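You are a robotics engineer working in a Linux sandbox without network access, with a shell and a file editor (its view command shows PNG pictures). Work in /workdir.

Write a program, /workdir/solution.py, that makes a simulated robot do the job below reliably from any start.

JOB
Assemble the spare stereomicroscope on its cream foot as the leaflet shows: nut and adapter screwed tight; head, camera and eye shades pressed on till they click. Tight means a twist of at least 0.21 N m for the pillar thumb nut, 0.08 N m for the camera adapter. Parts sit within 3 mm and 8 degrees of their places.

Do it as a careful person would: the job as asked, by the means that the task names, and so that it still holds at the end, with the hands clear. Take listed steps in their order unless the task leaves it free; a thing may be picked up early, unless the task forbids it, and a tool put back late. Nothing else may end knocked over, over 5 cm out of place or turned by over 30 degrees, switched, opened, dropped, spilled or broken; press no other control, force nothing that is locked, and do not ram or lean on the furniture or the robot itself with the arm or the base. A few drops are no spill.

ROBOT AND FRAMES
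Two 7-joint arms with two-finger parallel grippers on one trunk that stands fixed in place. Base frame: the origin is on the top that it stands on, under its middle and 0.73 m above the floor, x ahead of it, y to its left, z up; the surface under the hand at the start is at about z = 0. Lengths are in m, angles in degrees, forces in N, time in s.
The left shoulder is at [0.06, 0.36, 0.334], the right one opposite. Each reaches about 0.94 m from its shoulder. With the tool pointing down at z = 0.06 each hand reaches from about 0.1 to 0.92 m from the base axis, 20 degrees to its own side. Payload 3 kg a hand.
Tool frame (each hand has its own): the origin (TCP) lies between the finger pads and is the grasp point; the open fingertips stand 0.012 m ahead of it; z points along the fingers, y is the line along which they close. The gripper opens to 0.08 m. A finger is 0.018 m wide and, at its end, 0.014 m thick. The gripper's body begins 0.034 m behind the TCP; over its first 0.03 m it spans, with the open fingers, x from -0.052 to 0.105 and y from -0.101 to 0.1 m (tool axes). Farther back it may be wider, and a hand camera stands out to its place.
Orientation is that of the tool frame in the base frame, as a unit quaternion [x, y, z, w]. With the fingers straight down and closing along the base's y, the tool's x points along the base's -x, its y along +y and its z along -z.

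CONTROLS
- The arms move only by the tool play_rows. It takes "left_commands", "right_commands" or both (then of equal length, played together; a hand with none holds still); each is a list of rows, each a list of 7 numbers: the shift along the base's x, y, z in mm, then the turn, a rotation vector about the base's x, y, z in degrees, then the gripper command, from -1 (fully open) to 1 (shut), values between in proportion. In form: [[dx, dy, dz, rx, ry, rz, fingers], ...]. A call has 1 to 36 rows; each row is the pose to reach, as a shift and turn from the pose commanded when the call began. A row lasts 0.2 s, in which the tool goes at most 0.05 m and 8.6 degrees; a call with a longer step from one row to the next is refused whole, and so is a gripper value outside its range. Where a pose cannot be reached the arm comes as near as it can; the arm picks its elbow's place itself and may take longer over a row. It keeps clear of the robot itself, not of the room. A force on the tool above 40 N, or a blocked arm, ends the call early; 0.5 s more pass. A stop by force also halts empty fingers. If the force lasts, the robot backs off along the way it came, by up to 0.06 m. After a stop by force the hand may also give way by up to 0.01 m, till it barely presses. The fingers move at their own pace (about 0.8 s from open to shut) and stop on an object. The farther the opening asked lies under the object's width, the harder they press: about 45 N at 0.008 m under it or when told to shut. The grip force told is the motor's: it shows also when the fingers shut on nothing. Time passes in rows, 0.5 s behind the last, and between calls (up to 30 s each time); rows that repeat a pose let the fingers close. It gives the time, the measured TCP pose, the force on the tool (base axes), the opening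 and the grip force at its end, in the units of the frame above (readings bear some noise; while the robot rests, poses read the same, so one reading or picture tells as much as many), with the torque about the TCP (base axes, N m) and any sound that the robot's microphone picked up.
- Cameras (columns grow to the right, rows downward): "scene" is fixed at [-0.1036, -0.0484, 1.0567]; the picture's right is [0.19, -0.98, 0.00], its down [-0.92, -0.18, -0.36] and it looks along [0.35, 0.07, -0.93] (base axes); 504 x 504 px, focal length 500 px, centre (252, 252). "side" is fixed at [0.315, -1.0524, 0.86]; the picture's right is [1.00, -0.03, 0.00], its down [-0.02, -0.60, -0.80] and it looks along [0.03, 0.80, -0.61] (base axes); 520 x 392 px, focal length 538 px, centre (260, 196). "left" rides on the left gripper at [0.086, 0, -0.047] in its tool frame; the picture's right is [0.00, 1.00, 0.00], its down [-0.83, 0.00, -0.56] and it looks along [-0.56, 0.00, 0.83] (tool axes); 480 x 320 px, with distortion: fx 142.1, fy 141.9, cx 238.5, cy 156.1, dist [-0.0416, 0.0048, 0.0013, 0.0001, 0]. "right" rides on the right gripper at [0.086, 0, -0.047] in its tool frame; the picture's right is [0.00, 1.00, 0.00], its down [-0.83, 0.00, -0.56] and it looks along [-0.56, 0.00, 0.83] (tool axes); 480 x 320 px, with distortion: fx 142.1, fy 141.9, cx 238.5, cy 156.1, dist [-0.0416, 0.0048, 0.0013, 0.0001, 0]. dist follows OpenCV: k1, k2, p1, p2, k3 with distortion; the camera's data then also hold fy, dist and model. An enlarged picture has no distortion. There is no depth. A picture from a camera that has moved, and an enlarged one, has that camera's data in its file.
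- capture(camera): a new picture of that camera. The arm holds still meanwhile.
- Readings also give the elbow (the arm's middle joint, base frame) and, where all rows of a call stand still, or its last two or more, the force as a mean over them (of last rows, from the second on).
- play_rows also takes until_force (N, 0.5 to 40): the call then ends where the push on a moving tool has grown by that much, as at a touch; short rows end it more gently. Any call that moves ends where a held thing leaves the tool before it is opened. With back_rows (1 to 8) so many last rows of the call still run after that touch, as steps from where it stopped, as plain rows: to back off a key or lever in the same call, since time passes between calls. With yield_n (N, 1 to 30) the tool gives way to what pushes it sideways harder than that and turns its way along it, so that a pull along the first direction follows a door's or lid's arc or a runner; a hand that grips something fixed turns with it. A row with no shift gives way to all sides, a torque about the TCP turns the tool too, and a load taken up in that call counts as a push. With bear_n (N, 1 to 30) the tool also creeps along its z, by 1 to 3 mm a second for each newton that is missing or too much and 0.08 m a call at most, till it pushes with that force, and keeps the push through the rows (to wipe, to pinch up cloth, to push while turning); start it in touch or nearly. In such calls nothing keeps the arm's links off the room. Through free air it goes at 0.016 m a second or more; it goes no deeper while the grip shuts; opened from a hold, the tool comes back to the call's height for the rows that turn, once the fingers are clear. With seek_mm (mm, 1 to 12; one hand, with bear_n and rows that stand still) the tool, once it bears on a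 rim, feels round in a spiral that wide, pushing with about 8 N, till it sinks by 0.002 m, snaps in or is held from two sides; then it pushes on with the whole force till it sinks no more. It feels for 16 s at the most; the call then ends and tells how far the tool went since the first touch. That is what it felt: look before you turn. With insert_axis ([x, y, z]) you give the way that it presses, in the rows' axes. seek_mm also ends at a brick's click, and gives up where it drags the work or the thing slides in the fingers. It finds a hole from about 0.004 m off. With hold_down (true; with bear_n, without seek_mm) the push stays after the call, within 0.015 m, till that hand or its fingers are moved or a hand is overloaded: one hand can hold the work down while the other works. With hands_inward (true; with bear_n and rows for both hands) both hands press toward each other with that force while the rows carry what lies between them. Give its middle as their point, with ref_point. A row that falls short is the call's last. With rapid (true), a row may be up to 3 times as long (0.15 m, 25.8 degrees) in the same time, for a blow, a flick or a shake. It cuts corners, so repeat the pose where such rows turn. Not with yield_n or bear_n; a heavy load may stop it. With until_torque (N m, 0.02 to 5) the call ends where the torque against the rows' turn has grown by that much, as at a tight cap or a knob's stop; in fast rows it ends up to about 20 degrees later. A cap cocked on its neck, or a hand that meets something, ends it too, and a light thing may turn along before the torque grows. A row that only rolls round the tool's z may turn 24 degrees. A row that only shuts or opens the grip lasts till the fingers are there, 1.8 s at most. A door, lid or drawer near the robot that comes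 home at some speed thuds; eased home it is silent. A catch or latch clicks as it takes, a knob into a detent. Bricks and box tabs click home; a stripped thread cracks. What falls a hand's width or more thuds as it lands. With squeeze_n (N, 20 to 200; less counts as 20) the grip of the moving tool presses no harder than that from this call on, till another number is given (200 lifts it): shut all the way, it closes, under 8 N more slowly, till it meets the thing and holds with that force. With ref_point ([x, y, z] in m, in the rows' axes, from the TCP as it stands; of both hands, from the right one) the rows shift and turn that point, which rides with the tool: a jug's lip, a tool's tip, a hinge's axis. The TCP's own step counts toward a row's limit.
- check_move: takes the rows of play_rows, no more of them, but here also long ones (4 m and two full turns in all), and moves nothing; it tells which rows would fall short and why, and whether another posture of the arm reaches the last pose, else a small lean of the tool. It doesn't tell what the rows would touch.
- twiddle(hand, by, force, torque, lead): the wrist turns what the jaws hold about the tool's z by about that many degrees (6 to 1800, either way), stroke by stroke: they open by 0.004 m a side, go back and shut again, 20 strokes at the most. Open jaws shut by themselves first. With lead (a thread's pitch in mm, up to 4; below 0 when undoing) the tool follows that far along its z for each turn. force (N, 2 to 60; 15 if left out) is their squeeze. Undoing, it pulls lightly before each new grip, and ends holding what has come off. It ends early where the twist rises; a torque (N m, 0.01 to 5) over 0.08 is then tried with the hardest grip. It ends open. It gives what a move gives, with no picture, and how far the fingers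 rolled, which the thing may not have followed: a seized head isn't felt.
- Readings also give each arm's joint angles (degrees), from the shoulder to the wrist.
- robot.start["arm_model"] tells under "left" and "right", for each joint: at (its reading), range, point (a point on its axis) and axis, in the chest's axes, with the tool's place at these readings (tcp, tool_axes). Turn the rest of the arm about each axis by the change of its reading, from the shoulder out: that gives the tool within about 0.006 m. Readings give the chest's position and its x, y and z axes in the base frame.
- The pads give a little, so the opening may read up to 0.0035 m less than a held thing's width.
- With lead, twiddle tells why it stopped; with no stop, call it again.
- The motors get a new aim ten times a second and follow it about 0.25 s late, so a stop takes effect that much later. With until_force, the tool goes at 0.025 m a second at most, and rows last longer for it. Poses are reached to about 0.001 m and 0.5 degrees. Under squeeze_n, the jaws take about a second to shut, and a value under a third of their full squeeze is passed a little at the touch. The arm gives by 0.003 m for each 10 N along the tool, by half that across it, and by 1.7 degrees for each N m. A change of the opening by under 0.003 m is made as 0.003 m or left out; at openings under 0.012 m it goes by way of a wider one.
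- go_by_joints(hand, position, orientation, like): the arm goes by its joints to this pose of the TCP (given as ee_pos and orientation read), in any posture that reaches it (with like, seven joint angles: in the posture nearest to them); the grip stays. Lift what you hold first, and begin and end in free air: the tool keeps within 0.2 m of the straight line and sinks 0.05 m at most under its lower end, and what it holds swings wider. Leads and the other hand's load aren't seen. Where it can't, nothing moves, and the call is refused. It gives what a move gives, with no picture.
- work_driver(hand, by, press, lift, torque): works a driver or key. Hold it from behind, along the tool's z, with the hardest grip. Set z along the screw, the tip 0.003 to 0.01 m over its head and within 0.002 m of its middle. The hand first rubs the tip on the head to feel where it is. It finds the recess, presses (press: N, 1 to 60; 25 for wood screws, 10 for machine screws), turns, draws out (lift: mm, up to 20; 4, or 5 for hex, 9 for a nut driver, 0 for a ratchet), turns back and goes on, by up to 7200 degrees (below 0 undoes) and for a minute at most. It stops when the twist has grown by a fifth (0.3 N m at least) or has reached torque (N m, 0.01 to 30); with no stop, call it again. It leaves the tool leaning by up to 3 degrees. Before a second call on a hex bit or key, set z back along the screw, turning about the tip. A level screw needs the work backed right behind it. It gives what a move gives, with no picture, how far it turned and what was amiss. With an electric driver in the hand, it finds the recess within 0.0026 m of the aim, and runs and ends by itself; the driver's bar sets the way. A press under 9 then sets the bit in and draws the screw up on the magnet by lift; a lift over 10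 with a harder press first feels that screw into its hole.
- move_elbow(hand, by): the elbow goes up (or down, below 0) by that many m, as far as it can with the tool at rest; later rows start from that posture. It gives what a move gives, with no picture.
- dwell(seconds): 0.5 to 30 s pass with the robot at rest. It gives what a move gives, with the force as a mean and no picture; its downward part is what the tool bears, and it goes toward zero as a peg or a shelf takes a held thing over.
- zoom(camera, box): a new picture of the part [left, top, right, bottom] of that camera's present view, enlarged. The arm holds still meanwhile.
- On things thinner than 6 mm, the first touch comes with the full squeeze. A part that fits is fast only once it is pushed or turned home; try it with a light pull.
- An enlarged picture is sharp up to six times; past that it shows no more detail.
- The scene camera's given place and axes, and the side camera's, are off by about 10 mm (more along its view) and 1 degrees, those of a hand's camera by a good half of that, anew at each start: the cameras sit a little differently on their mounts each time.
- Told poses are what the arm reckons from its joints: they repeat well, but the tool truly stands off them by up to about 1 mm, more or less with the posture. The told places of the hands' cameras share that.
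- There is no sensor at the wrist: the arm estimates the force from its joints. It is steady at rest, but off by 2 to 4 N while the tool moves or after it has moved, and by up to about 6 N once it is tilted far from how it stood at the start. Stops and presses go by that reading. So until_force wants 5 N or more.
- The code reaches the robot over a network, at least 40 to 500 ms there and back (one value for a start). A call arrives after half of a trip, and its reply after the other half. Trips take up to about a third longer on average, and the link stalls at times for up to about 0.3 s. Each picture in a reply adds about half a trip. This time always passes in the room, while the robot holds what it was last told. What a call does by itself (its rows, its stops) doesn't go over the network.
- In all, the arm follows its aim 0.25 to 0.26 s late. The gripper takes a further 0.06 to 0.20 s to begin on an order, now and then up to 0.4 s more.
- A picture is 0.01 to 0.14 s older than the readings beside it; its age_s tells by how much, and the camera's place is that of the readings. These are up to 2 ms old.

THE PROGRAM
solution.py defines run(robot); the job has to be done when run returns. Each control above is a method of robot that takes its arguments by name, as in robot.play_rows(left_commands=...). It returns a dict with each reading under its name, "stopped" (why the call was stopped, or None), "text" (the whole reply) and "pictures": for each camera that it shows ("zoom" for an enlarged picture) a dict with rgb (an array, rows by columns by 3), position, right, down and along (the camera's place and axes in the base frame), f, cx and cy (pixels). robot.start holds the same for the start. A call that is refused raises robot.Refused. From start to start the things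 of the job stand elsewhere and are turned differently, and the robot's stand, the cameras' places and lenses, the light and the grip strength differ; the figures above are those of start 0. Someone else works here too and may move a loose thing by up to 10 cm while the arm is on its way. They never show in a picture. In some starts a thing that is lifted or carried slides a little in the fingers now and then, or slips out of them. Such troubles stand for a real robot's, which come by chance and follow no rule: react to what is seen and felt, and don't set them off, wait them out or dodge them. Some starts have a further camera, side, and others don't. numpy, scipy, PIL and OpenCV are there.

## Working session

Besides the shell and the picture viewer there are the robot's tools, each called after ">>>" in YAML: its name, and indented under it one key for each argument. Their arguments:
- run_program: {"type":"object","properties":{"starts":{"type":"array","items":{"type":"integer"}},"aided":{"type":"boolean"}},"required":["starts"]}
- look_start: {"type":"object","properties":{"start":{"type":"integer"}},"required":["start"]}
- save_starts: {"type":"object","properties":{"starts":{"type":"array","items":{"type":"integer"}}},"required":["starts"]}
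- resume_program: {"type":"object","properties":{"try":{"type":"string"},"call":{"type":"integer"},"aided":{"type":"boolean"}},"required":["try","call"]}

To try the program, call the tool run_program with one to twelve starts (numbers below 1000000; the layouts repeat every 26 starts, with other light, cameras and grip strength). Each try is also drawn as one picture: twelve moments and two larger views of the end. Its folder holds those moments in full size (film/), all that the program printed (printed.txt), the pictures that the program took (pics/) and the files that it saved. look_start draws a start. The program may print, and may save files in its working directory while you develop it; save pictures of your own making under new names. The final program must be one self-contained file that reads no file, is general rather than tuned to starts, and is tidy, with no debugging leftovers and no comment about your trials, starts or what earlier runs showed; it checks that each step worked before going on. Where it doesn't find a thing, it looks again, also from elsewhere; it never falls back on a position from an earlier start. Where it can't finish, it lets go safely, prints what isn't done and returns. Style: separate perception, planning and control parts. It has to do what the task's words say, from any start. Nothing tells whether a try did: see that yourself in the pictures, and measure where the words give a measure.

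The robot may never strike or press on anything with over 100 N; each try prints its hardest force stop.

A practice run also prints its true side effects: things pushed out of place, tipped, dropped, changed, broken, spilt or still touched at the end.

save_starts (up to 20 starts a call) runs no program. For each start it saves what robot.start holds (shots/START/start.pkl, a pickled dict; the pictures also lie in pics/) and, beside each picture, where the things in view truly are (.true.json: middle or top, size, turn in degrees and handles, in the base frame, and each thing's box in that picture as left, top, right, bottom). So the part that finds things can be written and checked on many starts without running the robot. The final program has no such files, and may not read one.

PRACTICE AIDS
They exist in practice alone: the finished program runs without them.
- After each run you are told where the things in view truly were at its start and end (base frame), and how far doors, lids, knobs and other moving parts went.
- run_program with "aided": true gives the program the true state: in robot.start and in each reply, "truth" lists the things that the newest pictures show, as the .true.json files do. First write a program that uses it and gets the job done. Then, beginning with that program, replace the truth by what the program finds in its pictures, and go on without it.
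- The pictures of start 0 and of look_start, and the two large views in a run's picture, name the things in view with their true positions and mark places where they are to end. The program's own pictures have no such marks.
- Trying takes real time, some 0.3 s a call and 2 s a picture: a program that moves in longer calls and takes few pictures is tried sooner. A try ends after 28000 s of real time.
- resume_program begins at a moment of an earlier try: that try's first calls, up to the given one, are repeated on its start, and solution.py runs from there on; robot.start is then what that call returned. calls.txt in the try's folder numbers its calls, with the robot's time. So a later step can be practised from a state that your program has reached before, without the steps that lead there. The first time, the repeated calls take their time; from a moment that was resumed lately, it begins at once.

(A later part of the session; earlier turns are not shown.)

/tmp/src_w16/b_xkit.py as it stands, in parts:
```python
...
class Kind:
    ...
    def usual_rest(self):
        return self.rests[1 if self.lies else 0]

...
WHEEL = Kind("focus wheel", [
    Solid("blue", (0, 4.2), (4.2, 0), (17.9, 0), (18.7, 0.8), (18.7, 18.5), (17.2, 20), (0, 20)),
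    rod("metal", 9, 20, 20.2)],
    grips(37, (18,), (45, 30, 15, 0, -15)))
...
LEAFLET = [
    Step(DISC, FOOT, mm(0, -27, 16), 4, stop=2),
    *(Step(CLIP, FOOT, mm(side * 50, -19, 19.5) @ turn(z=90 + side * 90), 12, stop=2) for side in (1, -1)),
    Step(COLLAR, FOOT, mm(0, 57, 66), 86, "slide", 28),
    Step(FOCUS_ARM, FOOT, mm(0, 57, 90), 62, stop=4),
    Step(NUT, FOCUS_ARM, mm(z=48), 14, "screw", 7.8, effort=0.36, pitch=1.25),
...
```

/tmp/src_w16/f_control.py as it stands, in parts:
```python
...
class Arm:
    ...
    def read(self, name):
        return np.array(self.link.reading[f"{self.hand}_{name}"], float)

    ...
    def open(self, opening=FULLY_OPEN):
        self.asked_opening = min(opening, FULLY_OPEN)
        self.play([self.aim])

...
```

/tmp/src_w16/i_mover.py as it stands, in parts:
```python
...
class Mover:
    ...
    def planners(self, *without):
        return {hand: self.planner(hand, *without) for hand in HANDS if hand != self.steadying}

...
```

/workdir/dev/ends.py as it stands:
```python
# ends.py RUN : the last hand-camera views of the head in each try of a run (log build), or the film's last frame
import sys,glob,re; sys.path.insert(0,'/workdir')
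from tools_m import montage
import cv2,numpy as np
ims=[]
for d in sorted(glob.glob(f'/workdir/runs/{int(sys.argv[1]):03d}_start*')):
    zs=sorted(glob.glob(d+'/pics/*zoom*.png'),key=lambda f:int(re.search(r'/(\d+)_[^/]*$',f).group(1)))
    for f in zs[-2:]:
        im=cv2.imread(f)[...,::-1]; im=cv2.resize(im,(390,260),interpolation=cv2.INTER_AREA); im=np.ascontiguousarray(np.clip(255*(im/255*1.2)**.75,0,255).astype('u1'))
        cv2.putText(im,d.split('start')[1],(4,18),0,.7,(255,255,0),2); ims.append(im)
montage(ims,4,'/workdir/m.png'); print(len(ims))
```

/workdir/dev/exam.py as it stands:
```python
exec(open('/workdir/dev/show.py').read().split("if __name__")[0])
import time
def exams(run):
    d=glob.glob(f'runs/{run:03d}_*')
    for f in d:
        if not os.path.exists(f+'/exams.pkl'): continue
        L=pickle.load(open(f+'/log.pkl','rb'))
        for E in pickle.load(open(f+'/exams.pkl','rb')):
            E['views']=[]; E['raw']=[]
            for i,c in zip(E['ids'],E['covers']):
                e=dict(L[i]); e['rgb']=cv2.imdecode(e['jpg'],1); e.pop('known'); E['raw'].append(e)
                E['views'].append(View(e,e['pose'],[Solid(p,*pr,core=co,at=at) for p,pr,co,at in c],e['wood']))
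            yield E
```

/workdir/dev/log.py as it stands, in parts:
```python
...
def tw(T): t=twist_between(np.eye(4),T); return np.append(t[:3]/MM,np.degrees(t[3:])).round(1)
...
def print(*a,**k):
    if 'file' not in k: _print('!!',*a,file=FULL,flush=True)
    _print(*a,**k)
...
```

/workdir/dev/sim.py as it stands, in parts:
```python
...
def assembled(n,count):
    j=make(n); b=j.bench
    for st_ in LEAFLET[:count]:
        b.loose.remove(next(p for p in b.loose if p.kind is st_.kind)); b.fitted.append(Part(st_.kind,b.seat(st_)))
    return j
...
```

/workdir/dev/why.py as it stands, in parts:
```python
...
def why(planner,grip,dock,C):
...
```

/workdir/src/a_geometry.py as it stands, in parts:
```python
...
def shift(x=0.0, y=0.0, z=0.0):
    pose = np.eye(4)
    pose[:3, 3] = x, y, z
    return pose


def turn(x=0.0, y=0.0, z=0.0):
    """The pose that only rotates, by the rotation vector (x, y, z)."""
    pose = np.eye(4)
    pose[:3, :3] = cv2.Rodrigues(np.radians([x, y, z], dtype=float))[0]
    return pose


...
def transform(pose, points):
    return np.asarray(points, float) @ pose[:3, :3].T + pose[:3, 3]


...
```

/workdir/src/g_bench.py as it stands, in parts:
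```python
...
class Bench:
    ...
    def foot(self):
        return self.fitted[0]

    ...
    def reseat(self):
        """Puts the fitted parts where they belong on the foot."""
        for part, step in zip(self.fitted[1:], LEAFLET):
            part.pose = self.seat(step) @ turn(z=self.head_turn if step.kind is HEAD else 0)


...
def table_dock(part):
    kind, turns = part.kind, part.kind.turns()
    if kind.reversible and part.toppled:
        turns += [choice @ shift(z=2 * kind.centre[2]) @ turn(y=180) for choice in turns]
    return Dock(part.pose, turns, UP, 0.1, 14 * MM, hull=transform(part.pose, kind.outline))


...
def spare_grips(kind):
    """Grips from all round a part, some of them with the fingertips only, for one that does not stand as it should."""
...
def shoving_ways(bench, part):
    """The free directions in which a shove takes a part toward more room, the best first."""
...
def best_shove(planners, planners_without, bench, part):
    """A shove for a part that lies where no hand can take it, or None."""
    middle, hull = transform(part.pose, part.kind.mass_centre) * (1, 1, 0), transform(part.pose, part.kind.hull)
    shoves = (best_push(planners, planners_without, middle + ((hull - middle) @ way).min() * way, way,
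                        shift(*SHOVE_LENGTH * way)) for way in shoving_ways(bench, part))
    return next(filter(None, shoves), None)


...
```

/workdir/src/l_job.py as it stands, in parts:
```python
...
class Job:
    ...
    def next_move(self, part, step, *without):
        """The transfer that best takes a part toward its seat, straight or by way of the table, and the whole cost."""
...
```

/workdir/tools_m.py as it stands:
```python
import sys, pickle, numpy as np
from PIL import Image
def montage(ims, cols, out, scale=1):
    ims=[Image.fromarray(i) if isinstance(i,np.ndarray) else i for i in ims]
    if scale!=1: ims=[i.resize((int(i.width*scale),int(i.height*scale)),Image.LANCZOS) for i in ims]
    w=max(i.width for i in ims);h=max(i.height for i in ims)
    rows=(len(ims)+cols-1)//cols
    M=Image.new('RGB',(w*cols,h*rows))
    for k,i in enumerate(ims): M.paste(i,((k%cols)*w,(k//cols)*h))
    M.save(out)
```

```bash
cd /workdir && cat dev/why.py && sed -n 1,80p dev/sim.py && cat dev/t_y.py | head -60; ls runs | tail -10; ls shots
```

```text
__name__='x'; exec(open('/workdir/dev/sim.py').read())
def why(planner,grip,dock,C):
    balls=hand_balls(min(grip.width+dock.gape,FULLY_OPEN)); body,fingers=balls[:len(HAND_BALLS)],balls[len(HAND_BALLS):]
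    for choice in dock.turns:
        tool=dock.pose@choice@grip.tool
        if tool[2,2]>.3: continue
        for c,way in dock.ways(tool,planner.obstacles):
            path=[along(tool,way,l) for l in np.linspace(dock.length,dock.depth,7)]
            if planner.hand_clearance(path[-1],fingers)<.0002 or planner.hand_clearance(path[:-1]+[along(path[-1],way,.005)],fingers).min()<.0015: C['finger']+=1; continue
            if planner.hand_clearance(path,body).min()<.003: C['body']+=1; continue
            Q=planner.kinematics.postures(path[0])
            if not len(Q): C['noIK']+=1; continue
            cost,run=planner.best_run(path)
            if cost<np.inf: C['OK']+=1; continue
            runs,counts=planner.foresee(Q,path); ok=counts==7
            C['follow' if not ok.any() else 'odd' if np.isfinite(planner.strain(runs[ok])).any() else 'slack' if planner.kinematics.slack(runs[ok]).min(1).max()<2.5 else 'arm']+=1
for a in sys.argv[1:]:
    n,i=map(int,a.split(':')); step=LEAFLET[i]; j=make(n); b=j.bench
    for st_ in LEAFLET[:i]:
        if st_.kind is not step.kind: b.loose.remove(next(p for p in b.loose if p.kind is st_.kind))
        b.fitted.append(Part(st_.kind,b.seat(st_)))
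    for part in [p for p in b.loose if p.kind is step.kind]:
        r=[]
        for h,pl in j.mover.planners(part).items():
            C=Counter()
            for g in step.kind.grips: why(pl,g,table_dock(part),C)
            r.append((h[0],dict(C)))
        if not any('OK' in c for _,c in r):
            near=sorted((round(np.linalg.norm((p.centre-part.centre)[:2])*1000),p.kind.name) for p in b.parts(part) if p.kind is not STAND)[:3]
            print(n,step.kind.name,(part.centre[:2]*1000).round(),round(heading(part.pose)),r,near)
        else: print(n,step.kind.name,(part.centre[:2]*1000).round(),'pickable',[h for h,c in r if 'OK' in c])
# kinematic dry run of the whole job with perfect knowledge
exec(open('/workdir/dev/show.py').read().split("if __name__")[0])
import time,traceback
LAY=pickle.load(open('dev/layouts.pkl','rb'))
class Mock:
    class Refused(Exception): pass
    def __init__(s,i):
        s.start=pickle.load(open(f'/workdir/shots/{i%13}/start.pkl','rb')); s.s=dict(s.start,stopped=None); s.k={h:Kinematics(h,s.start) for h in HANDS}; s.resets=0; s.rows=0; s.width=.03
        for h in HANDS: s.setq(h,PARKED)
        s.start.update(s.s)
    def setq(s,h,q):
        T=s.k[h].tool(np.array(q)); s.s=dict(s.s); s.s[h+'_joint angles']=list(q); s.s[h+'_ee_pos']=list(T[:3,3]); s.s[h+'_orientation']=list(Rotation.from_matrix(T[:3,:3]).as_quat()); return s.s
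    def go_by_joints(s,hand,position,orientation,like):
        s.resets+=1; T=shift(*position); T[:3,:3]=Rotation.from_quat(orientation).as_matrix(); return dict(s.setq(hand,s.k[hand].track(np.array(like)[None],T)[0][0]))
    def play_rows(s,left_commands=None,right_commands=None,**kw):
        for h,rows in(('left',left_commands),('right',right_commands)):
            if rows:
                q=np.array(s.s[h+'_joint angles'])[None]; T0=s.k[h].tool(q[0]); s.rows+=len(rows)
                for r in rows:
                    T=turn(*r[3:6])@T0; T[:3,3]=T0[:3,3]+np.array(r[:3])/1000; q,_=s.k[h].track(q,T)
                    if s.k[h].slack(q[0])<0: print('    LIMIT',h,q[0].round()); return dict(s.s,stopped='limit')
                s.setq(h,q[0]); s.s[h+'_width']=.04*(1-rows[-1][6]) or s.width
        return dict(s.s)
    def twiddle(s,**kw): return dict(s.s,stopped='torque asked for',**{'fingers rolled':100})
Observer.look=Observer.find_load=lambda *a:None
for m in('find_loose','find_assembly','find_seat'): setattr(Observer,m,lambda *a:None)
def fos(s,v,step):
    b=s.bench
    if not b.perched: b.perched=Part(step.kind,b.seat(step)@mm(z=step.stop*(step.action=='screw')))
Observer.find_on_seat=fos
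_screw=Handler.screw
def screw(s,h,a,step): r=_screw(s,h,a,step); s.bench.perched.pose=s.bench.seat(step); return r
Handler.screw=screw
_grasp=Handler.grasp
def grasp(s,hand,grip,name): s.link.robot.width=grip.width; _grasp(s,hand,grip,name)
Handler.grasp=grasp
Handler.press=lambda *a:None
_ins=Handler.insert
Handler.insert=lambda s,h,step: s.mover.arms[h].touch(s.aim_at_seat(h,step,step.stop),7,.002)
OUT=[]
_pick=Handler.pick
def pick(s,T,part,step):
    OUT.append(f"{part.kind.name[:5]}{T.hand[0].upper()}{T.cost:.0f}"+('r' if T.place.dock.pose[2,3]<.1 and np.linalg.norm(T.place.dock.pose[:2,3]-s.bench.foot.pose[:2,3])>.08 else '')); ORIG[part.kind]=ORIG.get(part.kind,[])+[Part(part.kind,part.pose.copy())]; LAST[0]=part
    if VERB: print('  pick',part.kind.name,T.hand,(part.centre*1000).round(),'grip',tw(T.grip.tool@FINGERS_DOWN),'cost %.1f %.1f %.1f'%(T.cost,T.pick.cost,T.place.cost),T.pick.posture.round(),T.place.posture.round())
    _pick(s,T,part,step)
Handler.pick=pick
ORIG={}; LAST=[None]; VERB=os.environ.get('V')
def search(s):
    if LAST[0] and LAST[0].kind in s.missing(): s.bench.loose.append(LAST[0])
Surveyor.review=search
_st=Handler.steady_head
def st(s,h,g,a,o): OUT.append(f"HOLD{h[0].upper()}{a.cost:.0f}/{g.tool[0,3]*1000:.0f}/{angle_between(g.tool[:3,2],-UP):.0f}"); _st(s,h,g,a,o)
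Handler.steady_head=st
Observer.examine=Surveyor.measure_foot=lambda *a:None
_sh=Handler.shove
def sh(s,v,*a): OUT.append(f'SHOVE{v.hand[0]}{v.approach.cost:.0f}'); return _sh(s,v,*a)
Handler.shove=sh
def make(n):
    L=LAY[n%26]; j=Job(Mock(n)); b=j.bench; b.room=walls(*L['top']); j.surveyor.top=L['top']; b.fixtures.append(Part(EASEL,L['easel'])); b.fitted=[Part(FOOT,L['foot'].copy())]; b.loose=[Part(KN[k],p.copy()) for k,p in L['loose']]
    S=pickle.load(open(f'/workdir/shots/{n%13}/start.pkl','rb'))
    for h,c in j.observer.cameras.items():
        T=shift(*S[h+'_ee_pos']); T[:3,:3]=Rotation.from_quat(S[h+'_orientation']).as_matrix(); c.told_mounts=[inverse(T)@camera_pose(c.lens)]
    return j
def assembled(n,count):
    j=make(n); b=j.bench
    for st_ in LEAFLET[:count]:
        b.loose.remove(next(p for p in b.loose if p.kind is st_.kind)); b.fitted.append(Part(st_.kind,b.seat(st_)))
    return j
if __name__=='__main__' and len(sys.argv)>1:
  for n in map(int,sys.argv[1:]):
    j=make(n); OUT.clear(); t=time.time(); Job.ATTEMPTS=3
    for step in LEAFLET:
        try: j.do(step)
        except Trouble as e:
            OUT.append('FAIL:'+step.kind.name); b=j.bench
            for h in HANDS: j.mover.loads[h]=None; j.mover.exits[h]=None; j.mover.link.reading=j.mover.link.robot.setq(h,PARKED); j.mover.arms[h].aim=j.mover.arms[h].pose
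            j.mover.steadying=None
            if step.kind not in j.surveyor.missing() and not b.perched: b.loose.remove(next(p for p in b.loose if p.kind is step.kind))
            b.perched=None; b.fitted.append(Part(step.kind,b.seat(step)))
    print(n,' '.join(OUT),'resets',j.mover.link.robot.resets,'rows',j.mover.link.robot.rows,round(time.time()-t),'s',flush=True)
import sys; A=sys.argv[1:]; sys.argv=sys.argv[:1]
exec(open('/workdir/dev/exam.py').read())
for d in sorted(glob.glob('runs/*/exams.pkl'))[13:][int(A[0])::2]:
    d=os.path.dirname(d); L=pickle.load(open(d+'/log.pkl','rb')); 
    for E in pickle.load(open(d+'/exams.pkl','rb')):
        k=KN[E['kind']]; V=[]
        for i,cov in zip(E['ids'],E['covers']):
            e=dict(L[i]); e['rgb']=cv2.imdecode(e['jpg'],1); e.pop('known',None)
            V.append(View(e,e['pose'],[Solid(p,*pr,core=co,at=at) for p,pr,co,at in cov],e['wood']))
        old=E['pose']; z=0 if old is None else max(transform(old,k.hull)[:,2].min(),0)
        f=identify(V,k,np.append(E['spot'][:2],FOOT_SIZE[2] if z>.01 else 0),.025)
        c=lambda p:None if p is None else (p[2,2].round(2),(transform(p,k.centre)*1000).round())
        same=(f is None)==(old is None) and (f is None or (np.linalg.norm(transform(f,k.centre)-transform(old,k.centre))<.003 and abs(f[2,2]-old[2,2])<.1))
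        print('ok' if same else 'DIFF',d[5:].replace('_start','/'),k.name[-8:],E['ids'][0],*(() if same else (c(old),'->',c(f))),flush=True)
080_start46
080_start47
082_start43
082_start44
082_start45
082_start48
082_start49
082_start50
082_start51
082_start52
0
1
10
11
119
12
124
2
3
37
4
5
6
7
8
9
```

```bash
cd /workdir && cat src/k_handler.py && cat src/e_planning.py
```

```text
# ======================================================================================
# Control: taking, fitting, pressing and screwing
# ======================================================================================

class Handler:
    """Does the hands' work, and checks by look and feel that each piece of it came off."""

    STROKE = 160

    def __init__(self, mover, observer):
        self.mover, self.observer, self.bench, self.link = mover, observer, mover.bench, mover.link

    def reach(self, hand, grip, approach, part, step):
        """Puts the open fingers round a part, after measuring it from afar and from close by."""
        arm, way, views = self.mover.arms[hand], approach.way, []

        def measured_tool(margin):
            views.append(self.observer.look(hand, part.centre, part.kind.radius + margin))
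            if part is self.bench.perched:
                self.observer.find_on_seat(views[-1], step)
            else:
                self.observer.find_loose(views, part, 0.015 if len(views) == 1 else 0)
            tools = [along(part.pose @ approach.turn @ grip.tool, way, back) for back in (0, 0.02, 0.04)]
            if self.mover.planner(hand, part).hand_clearance(tools, HAND_BALLS).min() < 0:
                raise Trouble(f"the {hand} hand has no room for this grip on the {part.kind.name}")
            return tools[0]

        arm.asked_opening = approach.dock.opening(grip)
        self.mover.arrive(hand, approach)
        tool = measured_tool(0.025)
        hover = ((transform(part.pose, part.kind.hull) - tool[:3, 3]) @ way).max() + 0.028
        arm.move(along(tool, way, hover))
        tool = measured_tool(0.01)
        self.mover.exits[hand] = along(tool, way, approach.dock.length)
        arm.move(arm.steered(along(tool, way, hover - 0.008)))
        arm.touch(tool, 8, 0.005)
        if gap(arm.pose, tool) > 4 * MM:
            raise Surprise(f"the fingers met something on their way to the {part.kind.name}")

    def grasp(self, hand, grip, name):
        arm = self.mover.arms[hand]
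        opening = arm.asked_opening
        arm.close()
        if not arm.grasps(grip.width):
            closed = arm.opening
            arm.open(opening)
            raise Surprise(f"the fingers closed to {closed / MM:.0f} mm, which does not fit the {name}")

    def pick(self, transfer, part, step):
        hand, arm = transfer.hand, self.mover.arms[transfer.hand]
        self.reach(hand, transfer.grip, transfer.pick, part, step)
        in_tool = inverse(arm.pose) @ part.pose @ transfer.pick.turn
        self.grasp(hand, transfer.grip, part.kind.name)
        self.bench.forget(part)
        self.mover.loads[hand] = Load(part, transfer.grip, in_tool, in_tool, transfer.place)
        self.mover.withdraw(hand)

    def check_hold(self, hand):
        load = self.mover.loads[hand]
        if not self.mover.arms[hand].grasps(load.grip.width):
            raise Surprise(f"the {load.part.kind.name} is no longer between the fingers")

    def release(self, hand, gape):
        self.mover.arms[hand].open(self.mover.arms[hand].opening + gape)
        self.mover.loads[hand] = None
        self.mover.withdraw(hand)

    def set_down(self, hand):
        """Leaves the held part on the table, at the place planned for it."""
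        arm, load = self.mover.arms[hand], self.mover.loads[hand]
        self.mover.arrive(hand, load.place)
        self.check_hold(hand)
        self.observer.find_load(hand)
        tool = load.place.dock.pose @ load.place.turn @ inverse(load.in_tool)
        arm.move(along(tool, UP, 0.025))
        arm.touch(along(tool, UP, -0.008), 6)
        load.part.pose = load.place.landing
        self.bench.loose.append(load.part)
        self.release(hand, load.place.dock.gape)

    def shove(self, shove, part, force):
        """Pushes a part over the table with shut fingers, no harder than `force`. Returns where it should be then."""
        arm, start, end = self.mover.arms[shove.hand], shove.path[0], shove.path[-1]
        arm.asked_opening = 0.0
        self.mover.arrive(shove.hand, shove.approach)
        arm.touch(start, 10, 0.005)
        if gap(arm.pose, start) > 6 * MM:
            raise Surprise(f"the fingers met something on their way behind the {part.kind.name}")
        arm.touch(end, force, 0.005)
        done = 1 - gap(arm.pose, end) / gap(start, end)
        arm.move(start)
        self.mover.withdraw(shove.hand)
        arm.asked_opening = FULLY_OPEN
        return blend(part.pose, shove.change @ part.pose, done)

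    def aim_at_seat(self, hand, step, height):
        """The tool pose that holds the load so many mm above its seat."""
        load = self.mover.loads[hand]
        return self.bench.seat(step) @ load.place.turn @ mm(z=height) @ inverse(load.in_tool)

    def height(self, hand, step):
        """How many mm the load is above its seat."""
        return (inverse(self.bench.seat(step)) @ self.mover.arms[hand].pose @ self.mover.loads[hand].in_tool)[2, 3] / MM

    def bring(self, hand, step):
        """Holds the load just short of its parent, in line with its seat."""
        arm, load = self.mover.arms[hand], self.mover.loads[hand]
        self.mover.arrive(hand, load.place)
        self.check_hold(hand)
        self.observer.find_load(hand)
        mouth = transform(self.bench.seat(step), (0, 0, step.entry * MM))
        views = [self.observer.look(hand, mouth - 0.02 * UP, 0.1)]
        self.observer.find_assembly(views[0])
        self.observer.find_seat(views, step, True)
        arm.move(self.aim_at_seat(hand, step, step.entry + 16))
        self.observer.find_load(hand)
        mouth = transform(self.bench.seat(step), (0, 0, (step.entry - 10) * MM))
        held = transform(arm.pose @ load.in_tool, step.kind.centre)
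        views.append(self.observer.look(hand, (mouth + held) / 2, step.kind.radius + 0.02))
        self.observer.find_seat(views, step, False)
        self.check_hold(hand)
        for height in (9, 4):
            arm.move(arm.steered(self.aim_at_seat(hand, step, step.entry + height)))

    def insert(self, hand, step):
        """Pushes the load lightly onto its parent, and feels for the hole if it meets a rim."""
        arm, way = self.mover.arms[hand], self.bench.seat(step)[:3, 2]
        goal, enough = (step.stop, 60) if step.action == "slide" else (-5, step.stop + 2.5)
        for attempt in range(3):
            if attempt:
                arm.seek(-way)
            arm.touch(self.aim_at_seat(hand, step, goal), 7, 0.002)
            self.check_hold(hand)
            if step.action == "screw" and self.height(hand, step) < step.stop - 4:
                raise Trouble(f"the {step.kind.name} has gone down beside its thread")
            if self.height(hand, step) < enough:
                return
        raise Trouble(f"the {step.kind.name} stays {self.height(hand, step):.0f} mm above its seat")

    def press(self, hand, step, clicks):
        """Pushes harder and harder till there have been more clicks than `clicks`."""
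        for force in np.append(np.arange(10, step.effort, 4), [step.effort] * 2):
            if self.link.clicks == clicks:
                self.mover.arms[hand].feel(self.aim_at_seat(hand, step, -14), float(force), 0.002)
        if self.link.clicks == clicks:
            raise Trouble(f"the {step.kind.name} did not click")

    def mount(self, hand, step):
        """Fits the load and lets go of it."""
        self.bring(hand, step)
        clicks = self.link.clicks
        self.insert(hand, step)
        if step.action == "press":
            self.press(hand, step, clicks)
        self.release(hand, self.mover.loads[hand].place.dock.gape)

    def inspect(self, hand, step):
        """Looks at this step's part on its parent. Returns its pose relative to its seat."""
        self.bench.perched = self.bench.perched or Part(step.kind, self.bench.seat(step))
        self.observer.find_assembly(self.observer.look(hand, self.bench.perched.centre - 0.02 * UP, 0.1))
        centre = transform(self.bench.seat(step), step.kind.centre)
        self.observer.find_on_seat(self.observer.look(hand, centre, step.kind.radius + 0.035), step)
        return inverse(self.bench.seat(step)) @ self.bench.perched.pose

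    def steady_head(self, hand, grip, approach, offset):
        """Takes hold of the head from the side and brings it back from an offset to its place."""
        arm, head = self.mover.arms[hand], self.bench.find(HEAD)
        arm.asked_opening = approach.dock.opening(grip)
        self.mover.arrive(hand, approach)
        tool = head.pose @ grip.tool
        arm.move(along(tool, approach.way, 0.03))
        arm.touch(tool, 7)
        if gap(arm.pose, tool) > 4 * MM:
            raise Surprise("the fingers met something on their way to the head")
        self.grasp(hand, grip, head.kind.name)
        self.mover.steadying = hand
        goal = head.pose @ inverse(offset)
        arm.follow([pose @ inverse(head.pose) @ arm.aim for pose in fine_path([head.pose, goal], MM, 3)[1:]])
        swing = goal @ inverse(head.pose)
        self.bench.move_from(head, swing)
        self.bench.head_turn, self.mover.exits[hand] = 0.0, swing @ self.mover.exits[hand]

    def free_head(self):
        hand, self.mover.steadying = self.mover.steadying, None
        if hand:
            self.release(hand, 0.02)

    def screw(self, hand, approach, step):
        """Turns a part that sits on its thread, centring the hand anew for each stroke. Tells whether it got tight."""
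        arm = self.mover.arms[hand]
        self.reach(hand, SCREWING_GRIPS[step.kind], approach, self.bench.perched, step)
        height = np.clip((inverse(self.bench.seat(step)) @ self.bench.perched.pose)[2, 3] / MM, 0, step.stop)
        centred, opening, tight = arm.aim, arm.asked_opening, False
        for turns in np.arange(0, height / step.pitch + 2.5, self.STROKE / 360):
            arm.unwind(centred @ mm(z=min(turns * step.pitch, height)), self.STROKE / 2)
            tight = arm.twiddle(self.STROKE, step.effort, step.pitch)
            arm.open(opening)
            if tight:
                break
        self.mover.withdraw(hand)
        self.free_head()
        return tight


# ======================================================================================
# Planning: clearances, postures and routes
# ======================================================================================

@dataclass
class Block:
    """An obstacle: a rectangle of half sides `core`, grown by `radius`, +-`half` high in its pose."""
    pose: np.ndarray
    core: tuple
    radius: float
    half: float


def post(x, y, radius, bottom, top):
    return Block(shift(x, y, (bottom + top) / 2), (0, 0), radius, (top - bottom) / 2)


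def block_round(solid):
    half = (solid.top - solid.bottom) / 2
    return Block(solid.at @ shift(z=solid.bottom + half), solid.core, solid.radius, half)


def box(low, high, frame=np.eye(4)):
    half = np.subtract(high, low) / 2
    return Block(frame @ shift(*np.add(low, half)), half[:2], 0.0, half[2])


class Obstacles:
    FAR = 0.06

    def __init__(self, blocks):
        self.inverses = np.array([inverse(b.pose) for b in blocks])
        self.centres = np.array([b.pose[:3, 3] for b in blocks])
        self.sizes = np.array([[*b.core, b.radius, b.half] for b in blocks])
        self.bounds = np.hypot(np.hypot(*self.sizes.T[:2]) + self.sizes[:, 2], self.sizes[:, 3])

    def clearance(self, centres, radii):
        """The least gap, up to FAR, between the blocks and each set of balls (last axes: ball, xyz)."""
        points = centres.reshape(-1, 3)
        radii = np.broadcast_to(radii, centres.shape[:-1]).ravel()
        squares = (points ** 2).sum(1)[:, None] - 2 * points @ self.centres.T + (self.centres ** 2).sum(1)
        ball, block = np.nonzero(squares < (self.bounds + radii.max() + self.FAR) ** 2)
        local = np.abs(np.einsum("nij,nj->ni", self.inverses[block, :3, :3], points[ball])
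                       + self.inverses[block, :3, 3])
        sizes = self.sizes[block]
        outside = local[:, :2] - sizes[:, :2]
        across = np.hypot(*np.maximum(outside, 0).T) + np.minimum(outside.max(1), 0) - sizes[:, 2]
        along = local[:, 2] - sizes[:, 3]
        gaps = (np.hypot(np.maximum(across, 0), np.maximum(along, 0))
                + np.minimum(np.maximum(across, along), 0) - radii[ball])
        least = np.full(len(points), self.FAR)
        np.minimum.at(least, ball, gaps)
        return least.reshape(centres.shape[:-1]).min(axis=-1)


# The room round the arms' bases that the robot keeps its grippers' bodies, their cameras and their fingers out of.
BERTHS = Obstacles([replace(block_round(solid), radius=solid.radius + 0.024) for solid in ARM_BASES])
CAMERA_BERTHS = Obstacles([post(0.06, y, 0.091, 0, 0.15) for y in (-0.36, 0.36)])
FINGER_BERTHS = Obstacles([post(0.058, y, 0.106, 0.029, 0.4) for y in (-0.36, 0.36)])
SHOULDER_BERTH = 0.02       # what it keeps besides between one arm and the other's shoulder

# Balls that cover the right arm's links (the left arm is its mirror image): link, centre in its frame, radius.
LINK_BALLS = np.array([
    (0, 0, 0, -0.14, 0.06), (0, 0, 0, -0.07, 0.065), (0, 0, 0.075, 0, 0.062), (0, 0, -0.075, 0, 0.062),
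    (1, 0, -0.07, 0, 0.068), (1, 0, -0.13, 0, 0.06), (1, 0, -0.19, 0, 0.058),
    (2, 0, 0, -0.07, 0.06), (2, 0.04, 0, -0.03, 0.065), (3, 0, 0, 0.058, 0.062), (3, 0, 0, -0.058, 0.062),
    (3, -0.05, 0.035, 0, 0.064), (3, -0.0825, 0.08, 0, 0.06), (3, -0.0825, 0.14, 0, 0.06),
    (4, 0, 0.015, -0.19, 0.06), (4, 0, 0.06, -0.14, 0.045), (4, 0, 0.08, -0.08, 0.045), (4, 0, 0.075, 0, 0.06),
    (5, 0, 0, 0, 0.06), (5, 0.045, 0, 0, 0.058), (5, 0.088, 0.045, 0, 0.052), (5, 0.088, -0.02, 0, 0.052),
    (6, 0, 0, 0.075, 0.055)])
LINK_OF_BALL, LINK_RADII = LINK_BALLS[:, 0].astype(int), LINK_BALLS[:, 4]

# Balls that cover the gripper's body and its camera: centre in the tool frame, radius.
HAND_BALLS = np.array(
    [(x, y, -0.052, 0.018) for x in (-0.008, 0.008) for y in np.linspace(-0.086, 0.086, 13)]
    + [(0, y, -0.09, 0.036) for y in np.linspace(-0.07, 0.07, 5)]
    + [(-0.038, y, z, 0.018) for y in (-0.015, 0.015) for z in (-0.055, -0.08)]
    + [(0.089, 0, -0.057, 0.023), (0.058, 0, -0.08, 0.016), (0, 0, -0.125, 0.046)])
CAMERA_BALLS = np.array([(0.102, y, -0.066, 0.023) for y in (-0.01, 0.01)])     # as the robot reckons with it


@cache
def hand_balls(opening):
    """The balls of the gripper with its fingers at this opening."""
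    finger = np.array([(x, y, z, 0.004) for x in (-0.0055, 0.0055) for y in (0.004, 0.0105) for z in (0.008, -0.003)]
                      + [(x, 0.001, 0.011, 0.001) for x in (-0.008, 0.008)]
                      + [(0, 0.016, -0.014, 0.009), (0, 0.023, -0.026, 0.01)])
    finger[:, 1] += opening / 2
    return np.vstack([HAND_BALLS, finger, finger * (1, -1, 1, 1)])


def link_centres(frames, side):
    local = LINK_BALLS[:, 1:4].copy()
    local[LINK_OF_BALL == 4, 1] *= side
    links = np.take(frames, LINK_OF_BALL, axis=-3)
    return np.einsum("...bij,bj->...bi", links[..., :3, :3], local) + links[..., :3, 3]


def arm_solids(kinematics, posture):
    """Solids round an arm's links."""
    centres = link_centres(kinematics.frames(posture), kinematics.side)
    return [rod("robot", radius / MM, -radius / MM, radius / MM, at=shift(*centre))
            for centre, radius in zip(centres, LINK_RADII)]


def carried(tools, balls):
    """The centres of balls that ride with the tool, for any array of tool poses."""
    return balls[:, :3] @ np.swapaxes(tools[..., :3, :3], -1, -2) + tools[..., None, :3, 3]


def arm_balls(kinematics, posture, opening):
    """The balls of a whole arm with its gripper, in the base frame."""
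    frames, gripper = kinematics.frames(posture), hand_balls(opening)
    centres = np.vstack([link_centres(frames, kinematics.side), carried(frames[-1], gripper)])
    return np.column_stack([centres, np.append(LINK_RADII, gripper[:, 3])])


def fine_path(poses, step=0.025, swing=10.0):
    path = [poses[0]]
    for start, end in zip(poses, poses[1:]):
        count = int(max(gap(start, end) / step, np.linalg.norm(rotation_between(start, end)) / swing)) + 1
        path += [blend(start, end, (index + 1) / count) for index in range(count)]
    return path


def thinned(poses, step=0.035, swing=7.0):
    """Keeps of a dense path, without its first pose, as few poses as the length of a row allows."""
    kept = [poses[0]]
    for pose, following in zip(poses[1:], poses[2:]):
        if gap(kept[-1], following) > step or np.linalg.norm(rotation_between(kept[-1], following)) > swing:
            kept.append(pose)
    return kept[1:] + [poses[-1]]


def shortfall(value, comfortable):
    """0 where a margin is comfortable, rising to 1 where none is left."""
    return np.clip(1 - value / comfortable, 0, 1) ** 2


PARKED = np.array([0.0, -45.0, 0.0, 120.0, 0.0, 105.0, 0.0])
RAISED = np.array([0.0, -15.0, 0.0, 120.0, 0.0, 75.0, 0.0])


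def raised(posture, share):
    """A posture that keeps the arm's and the hand's headings but is partly lifted into free air."""
    high = RAISED.copy()
    high[0], high[6] = posture[0] + posture[2], posture[6]
    return posture + share * (high - posture)


class Planner:
    """Plans for one arm among obstacles that stand still. It foresees the postures that rows lead to."""

    def __init__(self, kinematics, blocks):
        self.kinematics = kinematics
        self.obstacles = Obstacles(blocks)

    def arm_clearance(self, postures):
        """The least gap of the links to the room, and of the wrist and hand to the arm itself."""
        frames = self.kinematics.frames(postures)
        centres = link_centres(frames, self.kinematics.side)
        moving, outer, inner = LINK_OF_BALL > 1, LINK_OF_BALL > 4, LINK_OF_BALL < 2
        room = self.obstacles.clearance(centres[:, moving], LINK_RADII[moving])
        table = (centres[:, moving, 2] - LINK_RADII[moving]).min(axis=1)
        far = np.concatenate([centres[:, outer], carried(frames[:, -1], HAND_BALLS)], axis=1)
        apart = np.linalg.norm(far[:, :, None] - centres[:, None, inner], axis=-1)
        itself = apart - np.append(LINK_RADII[outer], HAND_BALLS[:, 3])[:, None] - LINK_RADII[inner]
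        return np.minimum(np.minimum(room, table), itself.min(axis=(1, 2)) - 0.015)

    def hand_clearance(self, tools, balls):
        """The least gap of the gripper to the obstacles; below 0 too where it would meet the table."""
        tools = np.asarray(tools)
        centres = carried(tools, balls)
        table = (centres[..., 2] - balls[:, 3]).min(axis=-1) - MM
        room, bulky = self.obstacles.clearance(centres, balls[:, 3]), balls[:, 3] > 0.015
        radii = balls[:, 3] + 11 * MM * (bulky & (balls[:, 0] < 0.05))
        for berths, which in ((BERTHS, bulky), (FINGER_BERTHS, ~bulky)):
            if which.any():
                room = np.minimum(room, berths.clearance(centres[..., which, :], radii[which]))
        if bulky.any():
            room = np.minimum(room, CAMERA_BERTHS.clearance(carried(tools, CAMERA_BALLS), CAMERA_BALLS[:, 3]))
        return np.where(table < 0, table, room)

    def foresee(self, postures, path):
        """The run of postures along a path of tool poses from each posture, and how far the joints can follow it."""
        runs, counts = np.repeat(postures[:, None], len(path), axis=1), np.zeros(len(postures), int)
        for index, pose in enumerate(path):
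            moved, reached = self.kinematics.track(postures, pose)
            counts += ((counts == index) & reached & (np.abs(moved - postures).max(axis=1) < 25)
                       & (self.kinematics.slack(moved) > 1))
            if counts.max() <= index:
                break
            postures = runs[:, index] = np.where(counts[:, None] > index, moved, postures)
        return runs, counts

    def strain(self, runs):
        """How awkward each run of postures is: near a joint's end, an obstacle or full stretch. Infinite if unsafe."""
        slack = self.kinematics.slack(runs).min(axis=1)
        room = self.arm_clearance(runs.reshape(-1, 7)).reshape(len(runs), -1).min(axis=1)
        strain = 4 * shortfall(slack, 16) + 5 * shortfall(room, 0.05) + 3 * shortfall(runs[..., 3].min(axis=1) - 25, 40)
        return np.where((slack > 2.5) & (room > 0.005), strain, np.inf)

    def best_run(self, path):
        """The cost of the least awkward run of postures along a path of tool poses, and that run."""
        postures = self.kinematics.postures(path[0], 2.0)
        postures = postures[self.kinematics.slack(postures) > 2.5]
        if not len(postures):
            return np.inf, None
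        elbows = self.kinematics.frames(postures)[:, 3, 2, 3]
        oddness = 20 * (elbows.max() - elbows) + ((postures[:, 2::2] / (70, 130, 200)) ** 2).sum(axis=1)
        chosen = []
        for index in np.argsort(oddness)[:np.count_nonzero(oddness < 8)]:
            if len(chosen) < 10 and (np.abs(postures[chosen] - postures[index]).max(axis=1) > 15).all():
                chosen.append(index)
        if not chosen:
            return np.inf, None
        runs, counts = self.foresee(postures[chosen], path)
        costs = np.where(counts == len(path), self.strain(runs) + oddness[chosen], np.inf)
        return float(costs.min()), runs[costs.argmin()]


def leg(start, end):
    """The postures on the straight way from one posture to another, without the first."""
    return np.linspace(start, end, int(np.abs(end - start).max() / 2.5) + 2)[1:]


class Router:
    """Finds a way through free air from one posture to the pose of another. Gaps may be small only near its ends."""
    MARGIN, DRIFT = 0.025, 20.0
    random = np.random.default_rng(0)

    def __init__(self, planner, start, goal, balls):
        self.planner, self.kinematics, self.balls = planner, planner.kinematics, balls
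        self.ends = np.array([start, goal])
        tools = self.kinematics.tool(self.ends)
        self.marks = carried(tools, balls[::8])
        self.hand_gaps, self.arm_gaps = self.hand_gap(tools) - 0.002, planner.arm_clearance(self.ends) - 0.01

    def hand_gap(self, tools):
        table = (carried(tools, self.balls)[..., 2] - self.balls[:, 3]).min(axis=-1)
        return np.minimum(self.planner.hand_clearance(tools, self.balls), table)

    def free(self, postures, leeway=0.0):
        tools = self.kinematics.tool(postures)
        away = np.abs(carried(tools, self.balls[::8])[:, None] - self.marks).max(axis=(2, 3))
        hand, arm = (np.minimum((gaps + 0.1 * away).min(axis=1), self.MARGIN) for gaps in (self.hand_gaps, self.arm_gaps))
        return ((self.hand_gap(tools) > hand - leeway / 4)
                & (self.planner.arm_clearance(postures) > arm - leeway * (arm > 0.02)))

    def sample(self):
        posture = raised(self.ends[0] + self.random.random() * (self.ends[1] - self.ends[0]), self.random.random())
        posture += self.random.normal(0, 1, 7) * (20, 18, 3, 18, 15, 22, 40)
        return np.clip(posture, self.kinematics.low + 8, self.kinematics.high - 8)

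    def grow(self, tree, target):
        """Lengthens the nearest branch of a tree toward a posture. Tells whether it got there."""
        branch = min(tree, key=lambda branch: (np.abs(branch[-1] - target) * (3, 3, 3, 3, 1, 2, 1)).sum())
        postures = leg(branch[-1], target)
        count = np.append(self.free(postures), False).argmin()
        tree += [branch + [postures[index]] for index in range((count - 1) % 8, count, 8)]
        return count == len(postures)

    def seedling(self, posture):
        """A tree whose branches lead straight away from a posture: up, ahead, outward, and back along the fingers."""
        tool, tree = self.kinematics.tool(posture), [[posture]]
        for way in np.array([UP, (1, 0, 1), (1, 0, 0), (1, -self.kinematics.side, 0), -tool[:3, 2]]):
            path = [along(tool, unit(way), length) for length in np.arange(0.02, 0.25, 0.02)]
            (run,), (count,) = self.planner.foresee(posture[None], path)
            count = min(count, np.append(self.free(run), False).argmin())
            tree += [[posture, *run[:end]] for end in range(count, 0, -4)]
        return tree

    def explore(self, attempts=250):
        """Corner postures of a free way, found by growing a tree from each end; None if the trees do not meet."""
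        trees = [self.seedling(posture) for posture in self.ends]
        for attempt in range(attempts):
            one, other = trees[attempt % 2], trees[1 - attempt % 2]
            self.grow(one, self.sample())
            if self.grow(other, one[-1][-1]):
                return trees[0][-1] + trees[1][-1][::-1]
        return None

    def promising(self):
        """A quick guess at whether there is a way."""
        return max(map(len, self.seedling(self.ends[1]))) > 5 or bool(self.explore(60))

    def shortened(self, corners):
        kept = [0]
        while kept[-1] < len(corners) - 1:
            kept.append(next((index for index in range(len(corners) - 1, kept[-1] + 1, -1)
                              if self.free(leg(corners[kept[-1]], corners[index])).all()), kept[-1] + 1))
        return [corners[index] for index in kept]

    def candidates(self):
        start, goal = self.ends
        for first, last in ((0, 0), (0.3, 0.3), (0, 0.5), (0.5, 0), (0.6, 0.6), (1, 1)):
            yield [start, raised(start, first), raised(goal, last), goal]
        for corners in filter(None, (self.explore() for _ in range(5))):
            yield self.shortened(corners)

    def stages(self, postures):
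        """Cuts a way where rows would let the elbow drift off it. Each stage is its tool poses and its last posture."""
        stages = []
        while len(postures) > 1 and len(stages) < 12:
            tools = self.kinematics.tool(postures)
            (foreseen,), (count,) = self.planner.foresee(postures[:1], tools[1:])
            if not count:
                return None
            foreseen = foreseen[:count]
            close = np.abs(foreseen - postures[1:count + 1]).max(axis=1) < self.DRIFT
            count = max(np.append(close & self.free(foreseen, 0.008), False).argmin(), 1)
            stages.append((thinned(tools[:count + 1]), postures[count]))
            postures = postures[count:]
        return stages if len(postures) == 1 else None

    def way(self):
        """The stages of a free way, or None."""
        for corners in self.candidates():
            postures = np.vstack([corners[0], *map(leg, corners, corners[1:])])
            stages = self.free(postures).all() and self.stages(postures)
            if stages:
                return stages
        return None
```

```bash
cd /workdir && export OMP_NUM_THREADS=1 OPENBLAS_NUM_THREADS=1 && grep -n "WHEEL\|EASEL\|FOOT" src/b_xkit.py | head -30; grep -n "EASEL" -A14 src/b_xkit.py | sed -n 1,50p; grep -i "wheel" runs/082_start43/printed.txt | head -20
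```

```text
116:EASEL = Kind("leaflet", [
119:FOOT = Kind("microscope foot", [
127:FOOT_SIZE = np.array([72, 87, 17]) * MM     # from the middle of its underside to its sides and to its top
144:WHEEL = Kind("focus wheel", [
187:    Step(DISC, FOOT, mm(0, -27, 16), 4, stop=2),
188:    *(Step(CLIP, FOOT, mm(side * 50, -19, 19.5) @ turn(z=90 + side * 90), 12, stop=2) for side in (1, -1)),
189:    Step(COLLAR, FOOT, mm(0, 57, 66), 86, "slide", 28),
190:    Step(FOCUS_ARM, FOOT, mm(0, 57, 90), 62, stop=4),
192:    *(Step(WHEEL, FOCUS_ARM, axle @ mm(z=23), 15) for axle in AXLES),
116:EASEL = Kind("leaflet", [
117-    rod("cream", 1, -4, 0, core=(149, 210), at=mm(z=4) @ turn(y=-61) @ mm(150)),
118-    rod("metal", 1, 0, 3, core=(94, 210), at=mm(95))], period=360)
119-FOOT = Kind("microscope foot", [
120-    rod("cream", 15.5, 0, 15.6, bevel=1, core=(56.8, 71.8)),
121-    rod("cream", 8, 15.6, 18.5, core=(57.6, 45.7), at=mm(y=-26.8)),
122-    tube("cream", 28.8, 28.9, 18.4, 18.5, at=mm(y=-27)),
123-    rod("cream", 4, 15.6, 65, core=(14.9, 11.9), at=mm(y=57)),
124-    rod("metal", 1, 65, 136.4, core=(10.8, 7.8), at=mm(y=57)),
125-    rod("metal", 4.7, 136.4, 150.5, at=mm(y=57)),
126-    *(rod("metal", 2.1, 18.5, 30.2, at=mm(side * 50, -19)) for side in (1, -1))], period=360)
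127-FOOT_SIZE = np.array([72, 87, 17]) * MM     # from the middle of its underside to its sides and to its top
128-DISC = Kind("stage disc", [rod("cream", 28, 0, 8.8)],
129-            grips(55.5, (17.2, 18.5), LEANS) + grips(55.5, (18.2,), (52, 54), at=(7, 0), cost=1), reversible=True)
130-CLIP = Kind("stage clip", [rod("metal", 8.5, 0, 17.7, bevel=0.8, hole=3.9),
focus wheel: the right arm was held up: stopped in row 26 (right hand): the held thing left the tool; the commanded pose is now the measured one
focus wheel: no hand can take the focus wheel where it lies
focus wheel: no hand can take the focus wheel where it lies
focus wheel: no hand can take the focus wheel where it lies
focus wheel: no hand can take the focus wheel where it lies
focus wheel: no hand can take the focus wheel where it lies
focus wheel: no hand can take the focus wheel where it lies
focus wheel: no hand can take the focus wheel where it lies
focus wheel: no hand can take the focus wheel where it lies
focus wheel: no hand can take the focus wheel where it lies
focus wheel: no hand can take the focus wheel where it lies
focus wheel: no hand can take the focus wheel where it lies
focus wheel: no hand can take the focus wheel where it lies
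focus wheel: no hand can take the focus wheel where it lies
focus wheel: no hand can take the focus wheel where it lies
focus wheel: no hand can take the focus wheel where it lies
Stopped: the focus wheel could not be fitted. Not fitted: focus wheel, light ring, zoom objective, zoom ring, binocular head, camera adapter, camera, eyepiece, eyepiece, eye shade, eye shade.
```

```bash
cd /workdir && export OMP_NUM_THREADS=1 OPENBLAS_NUM_THREADS=1 && python3 dev/ends.py 82 && ls runs/082_start43 runs/082_start43/film
```

```text
16
runs/082_start43:
calls.txt
detail.txt
exams.pkl
film
film.png
log.pkl
pics
printed.txt
solution.py
state.pkl

runs/082_start43/film:
00_0s.png
01_47s.png
02_105s.png
03_246s.png
04_381s.png
05_592s.png
06_871s.png
07_1119s.png
08_1394s.png
09_1855s.png
10_2283s.png
11_2742s.png
```

View /workdir/m.png

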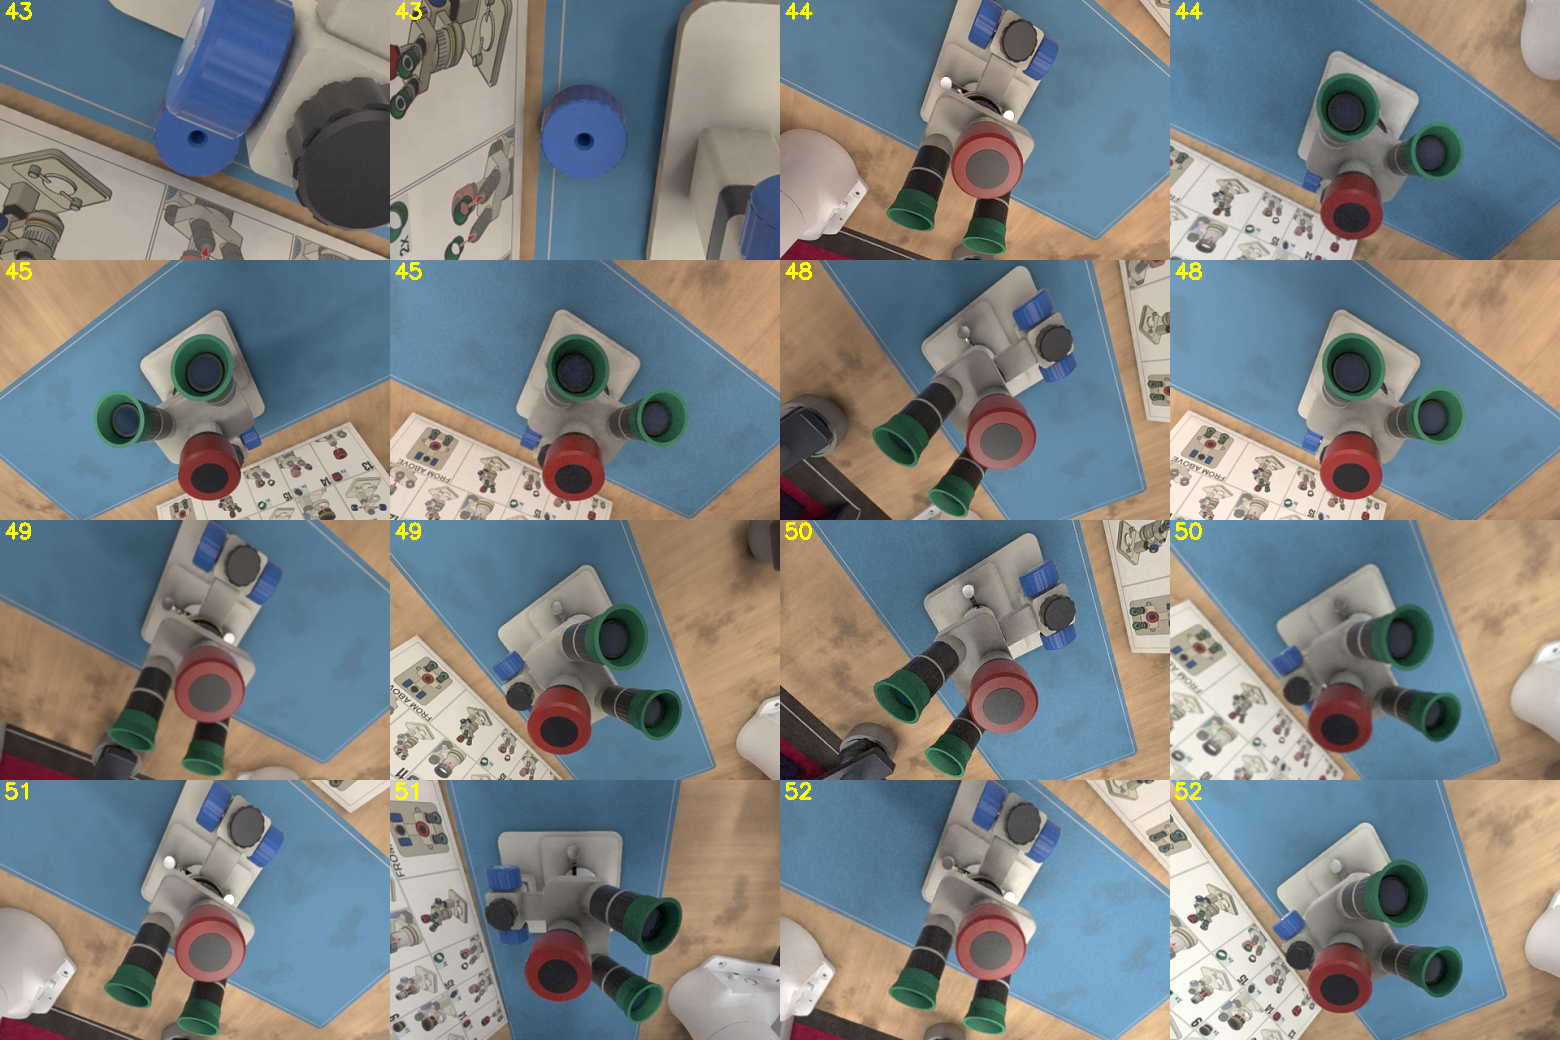

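```bash
cd /workdir && export OMP_NUM_THREADS=1 OPENBLAS_NUM_THREADS=1 && sed -n 144,150p src/b_xkit.py && cat > dev/t_g.py <<'EOF'
import sys; A=sys.argv[1:]; sys.argv=sys.argv[:1]
exec(open('/workdir/dev/why.py').read())
def scene(n=43,foot=(0.342,-0.048,-89),at=(0.466,-0.059),count=7,rest=None,kind=WHEEL):
    j=assembled(n,count); b=j.bench
    b.foot.pose=shift(foot[0],foot[1])@turn(z=foot[2]); b.reseat()
    part=next(p for p in b.loose if p.kind is kind)
    if rest is None: rest=[r for r in kind.rests if r[2,2]<-.9][0]
    c=transform(rest,kind.centre); part.pose=shift(at[0]-c[0],at[1]-c[1])@rest
    return j,part
if not A:
    j,part=scene(); b=j.bench; step=LEAFLET[7]
    print([ (r[2,2].round(2)) for r in WHEEL.rests], WHEEL.usual_rest[2,2], part.toppled, tw(b.fixtures[1].pose))
    print('ways',[w.round(2) for w in shoving_ways(b,part)])
    for h,pl in j.mover.planners(part).items():
        C=Counter()
        for g in WHEEL.grips+spare_grips(WHEEL): why(pl,g,table_dock(part),C)
        print(h,dict(C))
    t=time.time(); print(j.next_move(part,step)[0], best_shove(j.mover.planners(),j.mover.planners(part),b,part), time.time()-t)
EOF
python3 dev/t_g.py
```

```text
WHEEL = Kind("focus wheel", [
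    Solid("blue", (0, 4.2), (4.2, 0), (17.9, 0), (18.7, 0.8), (18.7, 18.5), (17.2, 20), (0, 20)),
    rod("metal", 9, 20, 20.2)],
    grips(37, (18,), (45, 30, 15, 0, -15)))
LIGHT = Kind("light ring", [
    Solid("black", (19.3, 0), (23.5, 0), (25.5, 2), (25.5, 21.5), (29.3, 21.5), (29.3, 35), (20.7, 35), (19.3, 33.4)),
    tube("cream", 25, 25.6, 2.8, 6.6), tube("yellow", 28.8, 29.4, 24.9, 31.2)], grips(58.5, (37,), LEANS))Traceback (most recent call last):
  File "/workdir/dev/t_g.py", line 11, in <module>
    j,part=scene(); b=j.bench; step=LEAFLET[7]
           ~~~~~^^
  File "/workdir/dev/t_g.py", line 4, in scene
    j=assembled(n,count); b=j.bench
  File "<string>", line 65, in assembled
  File "<string>", line 59, in make
KeyError: 17
```

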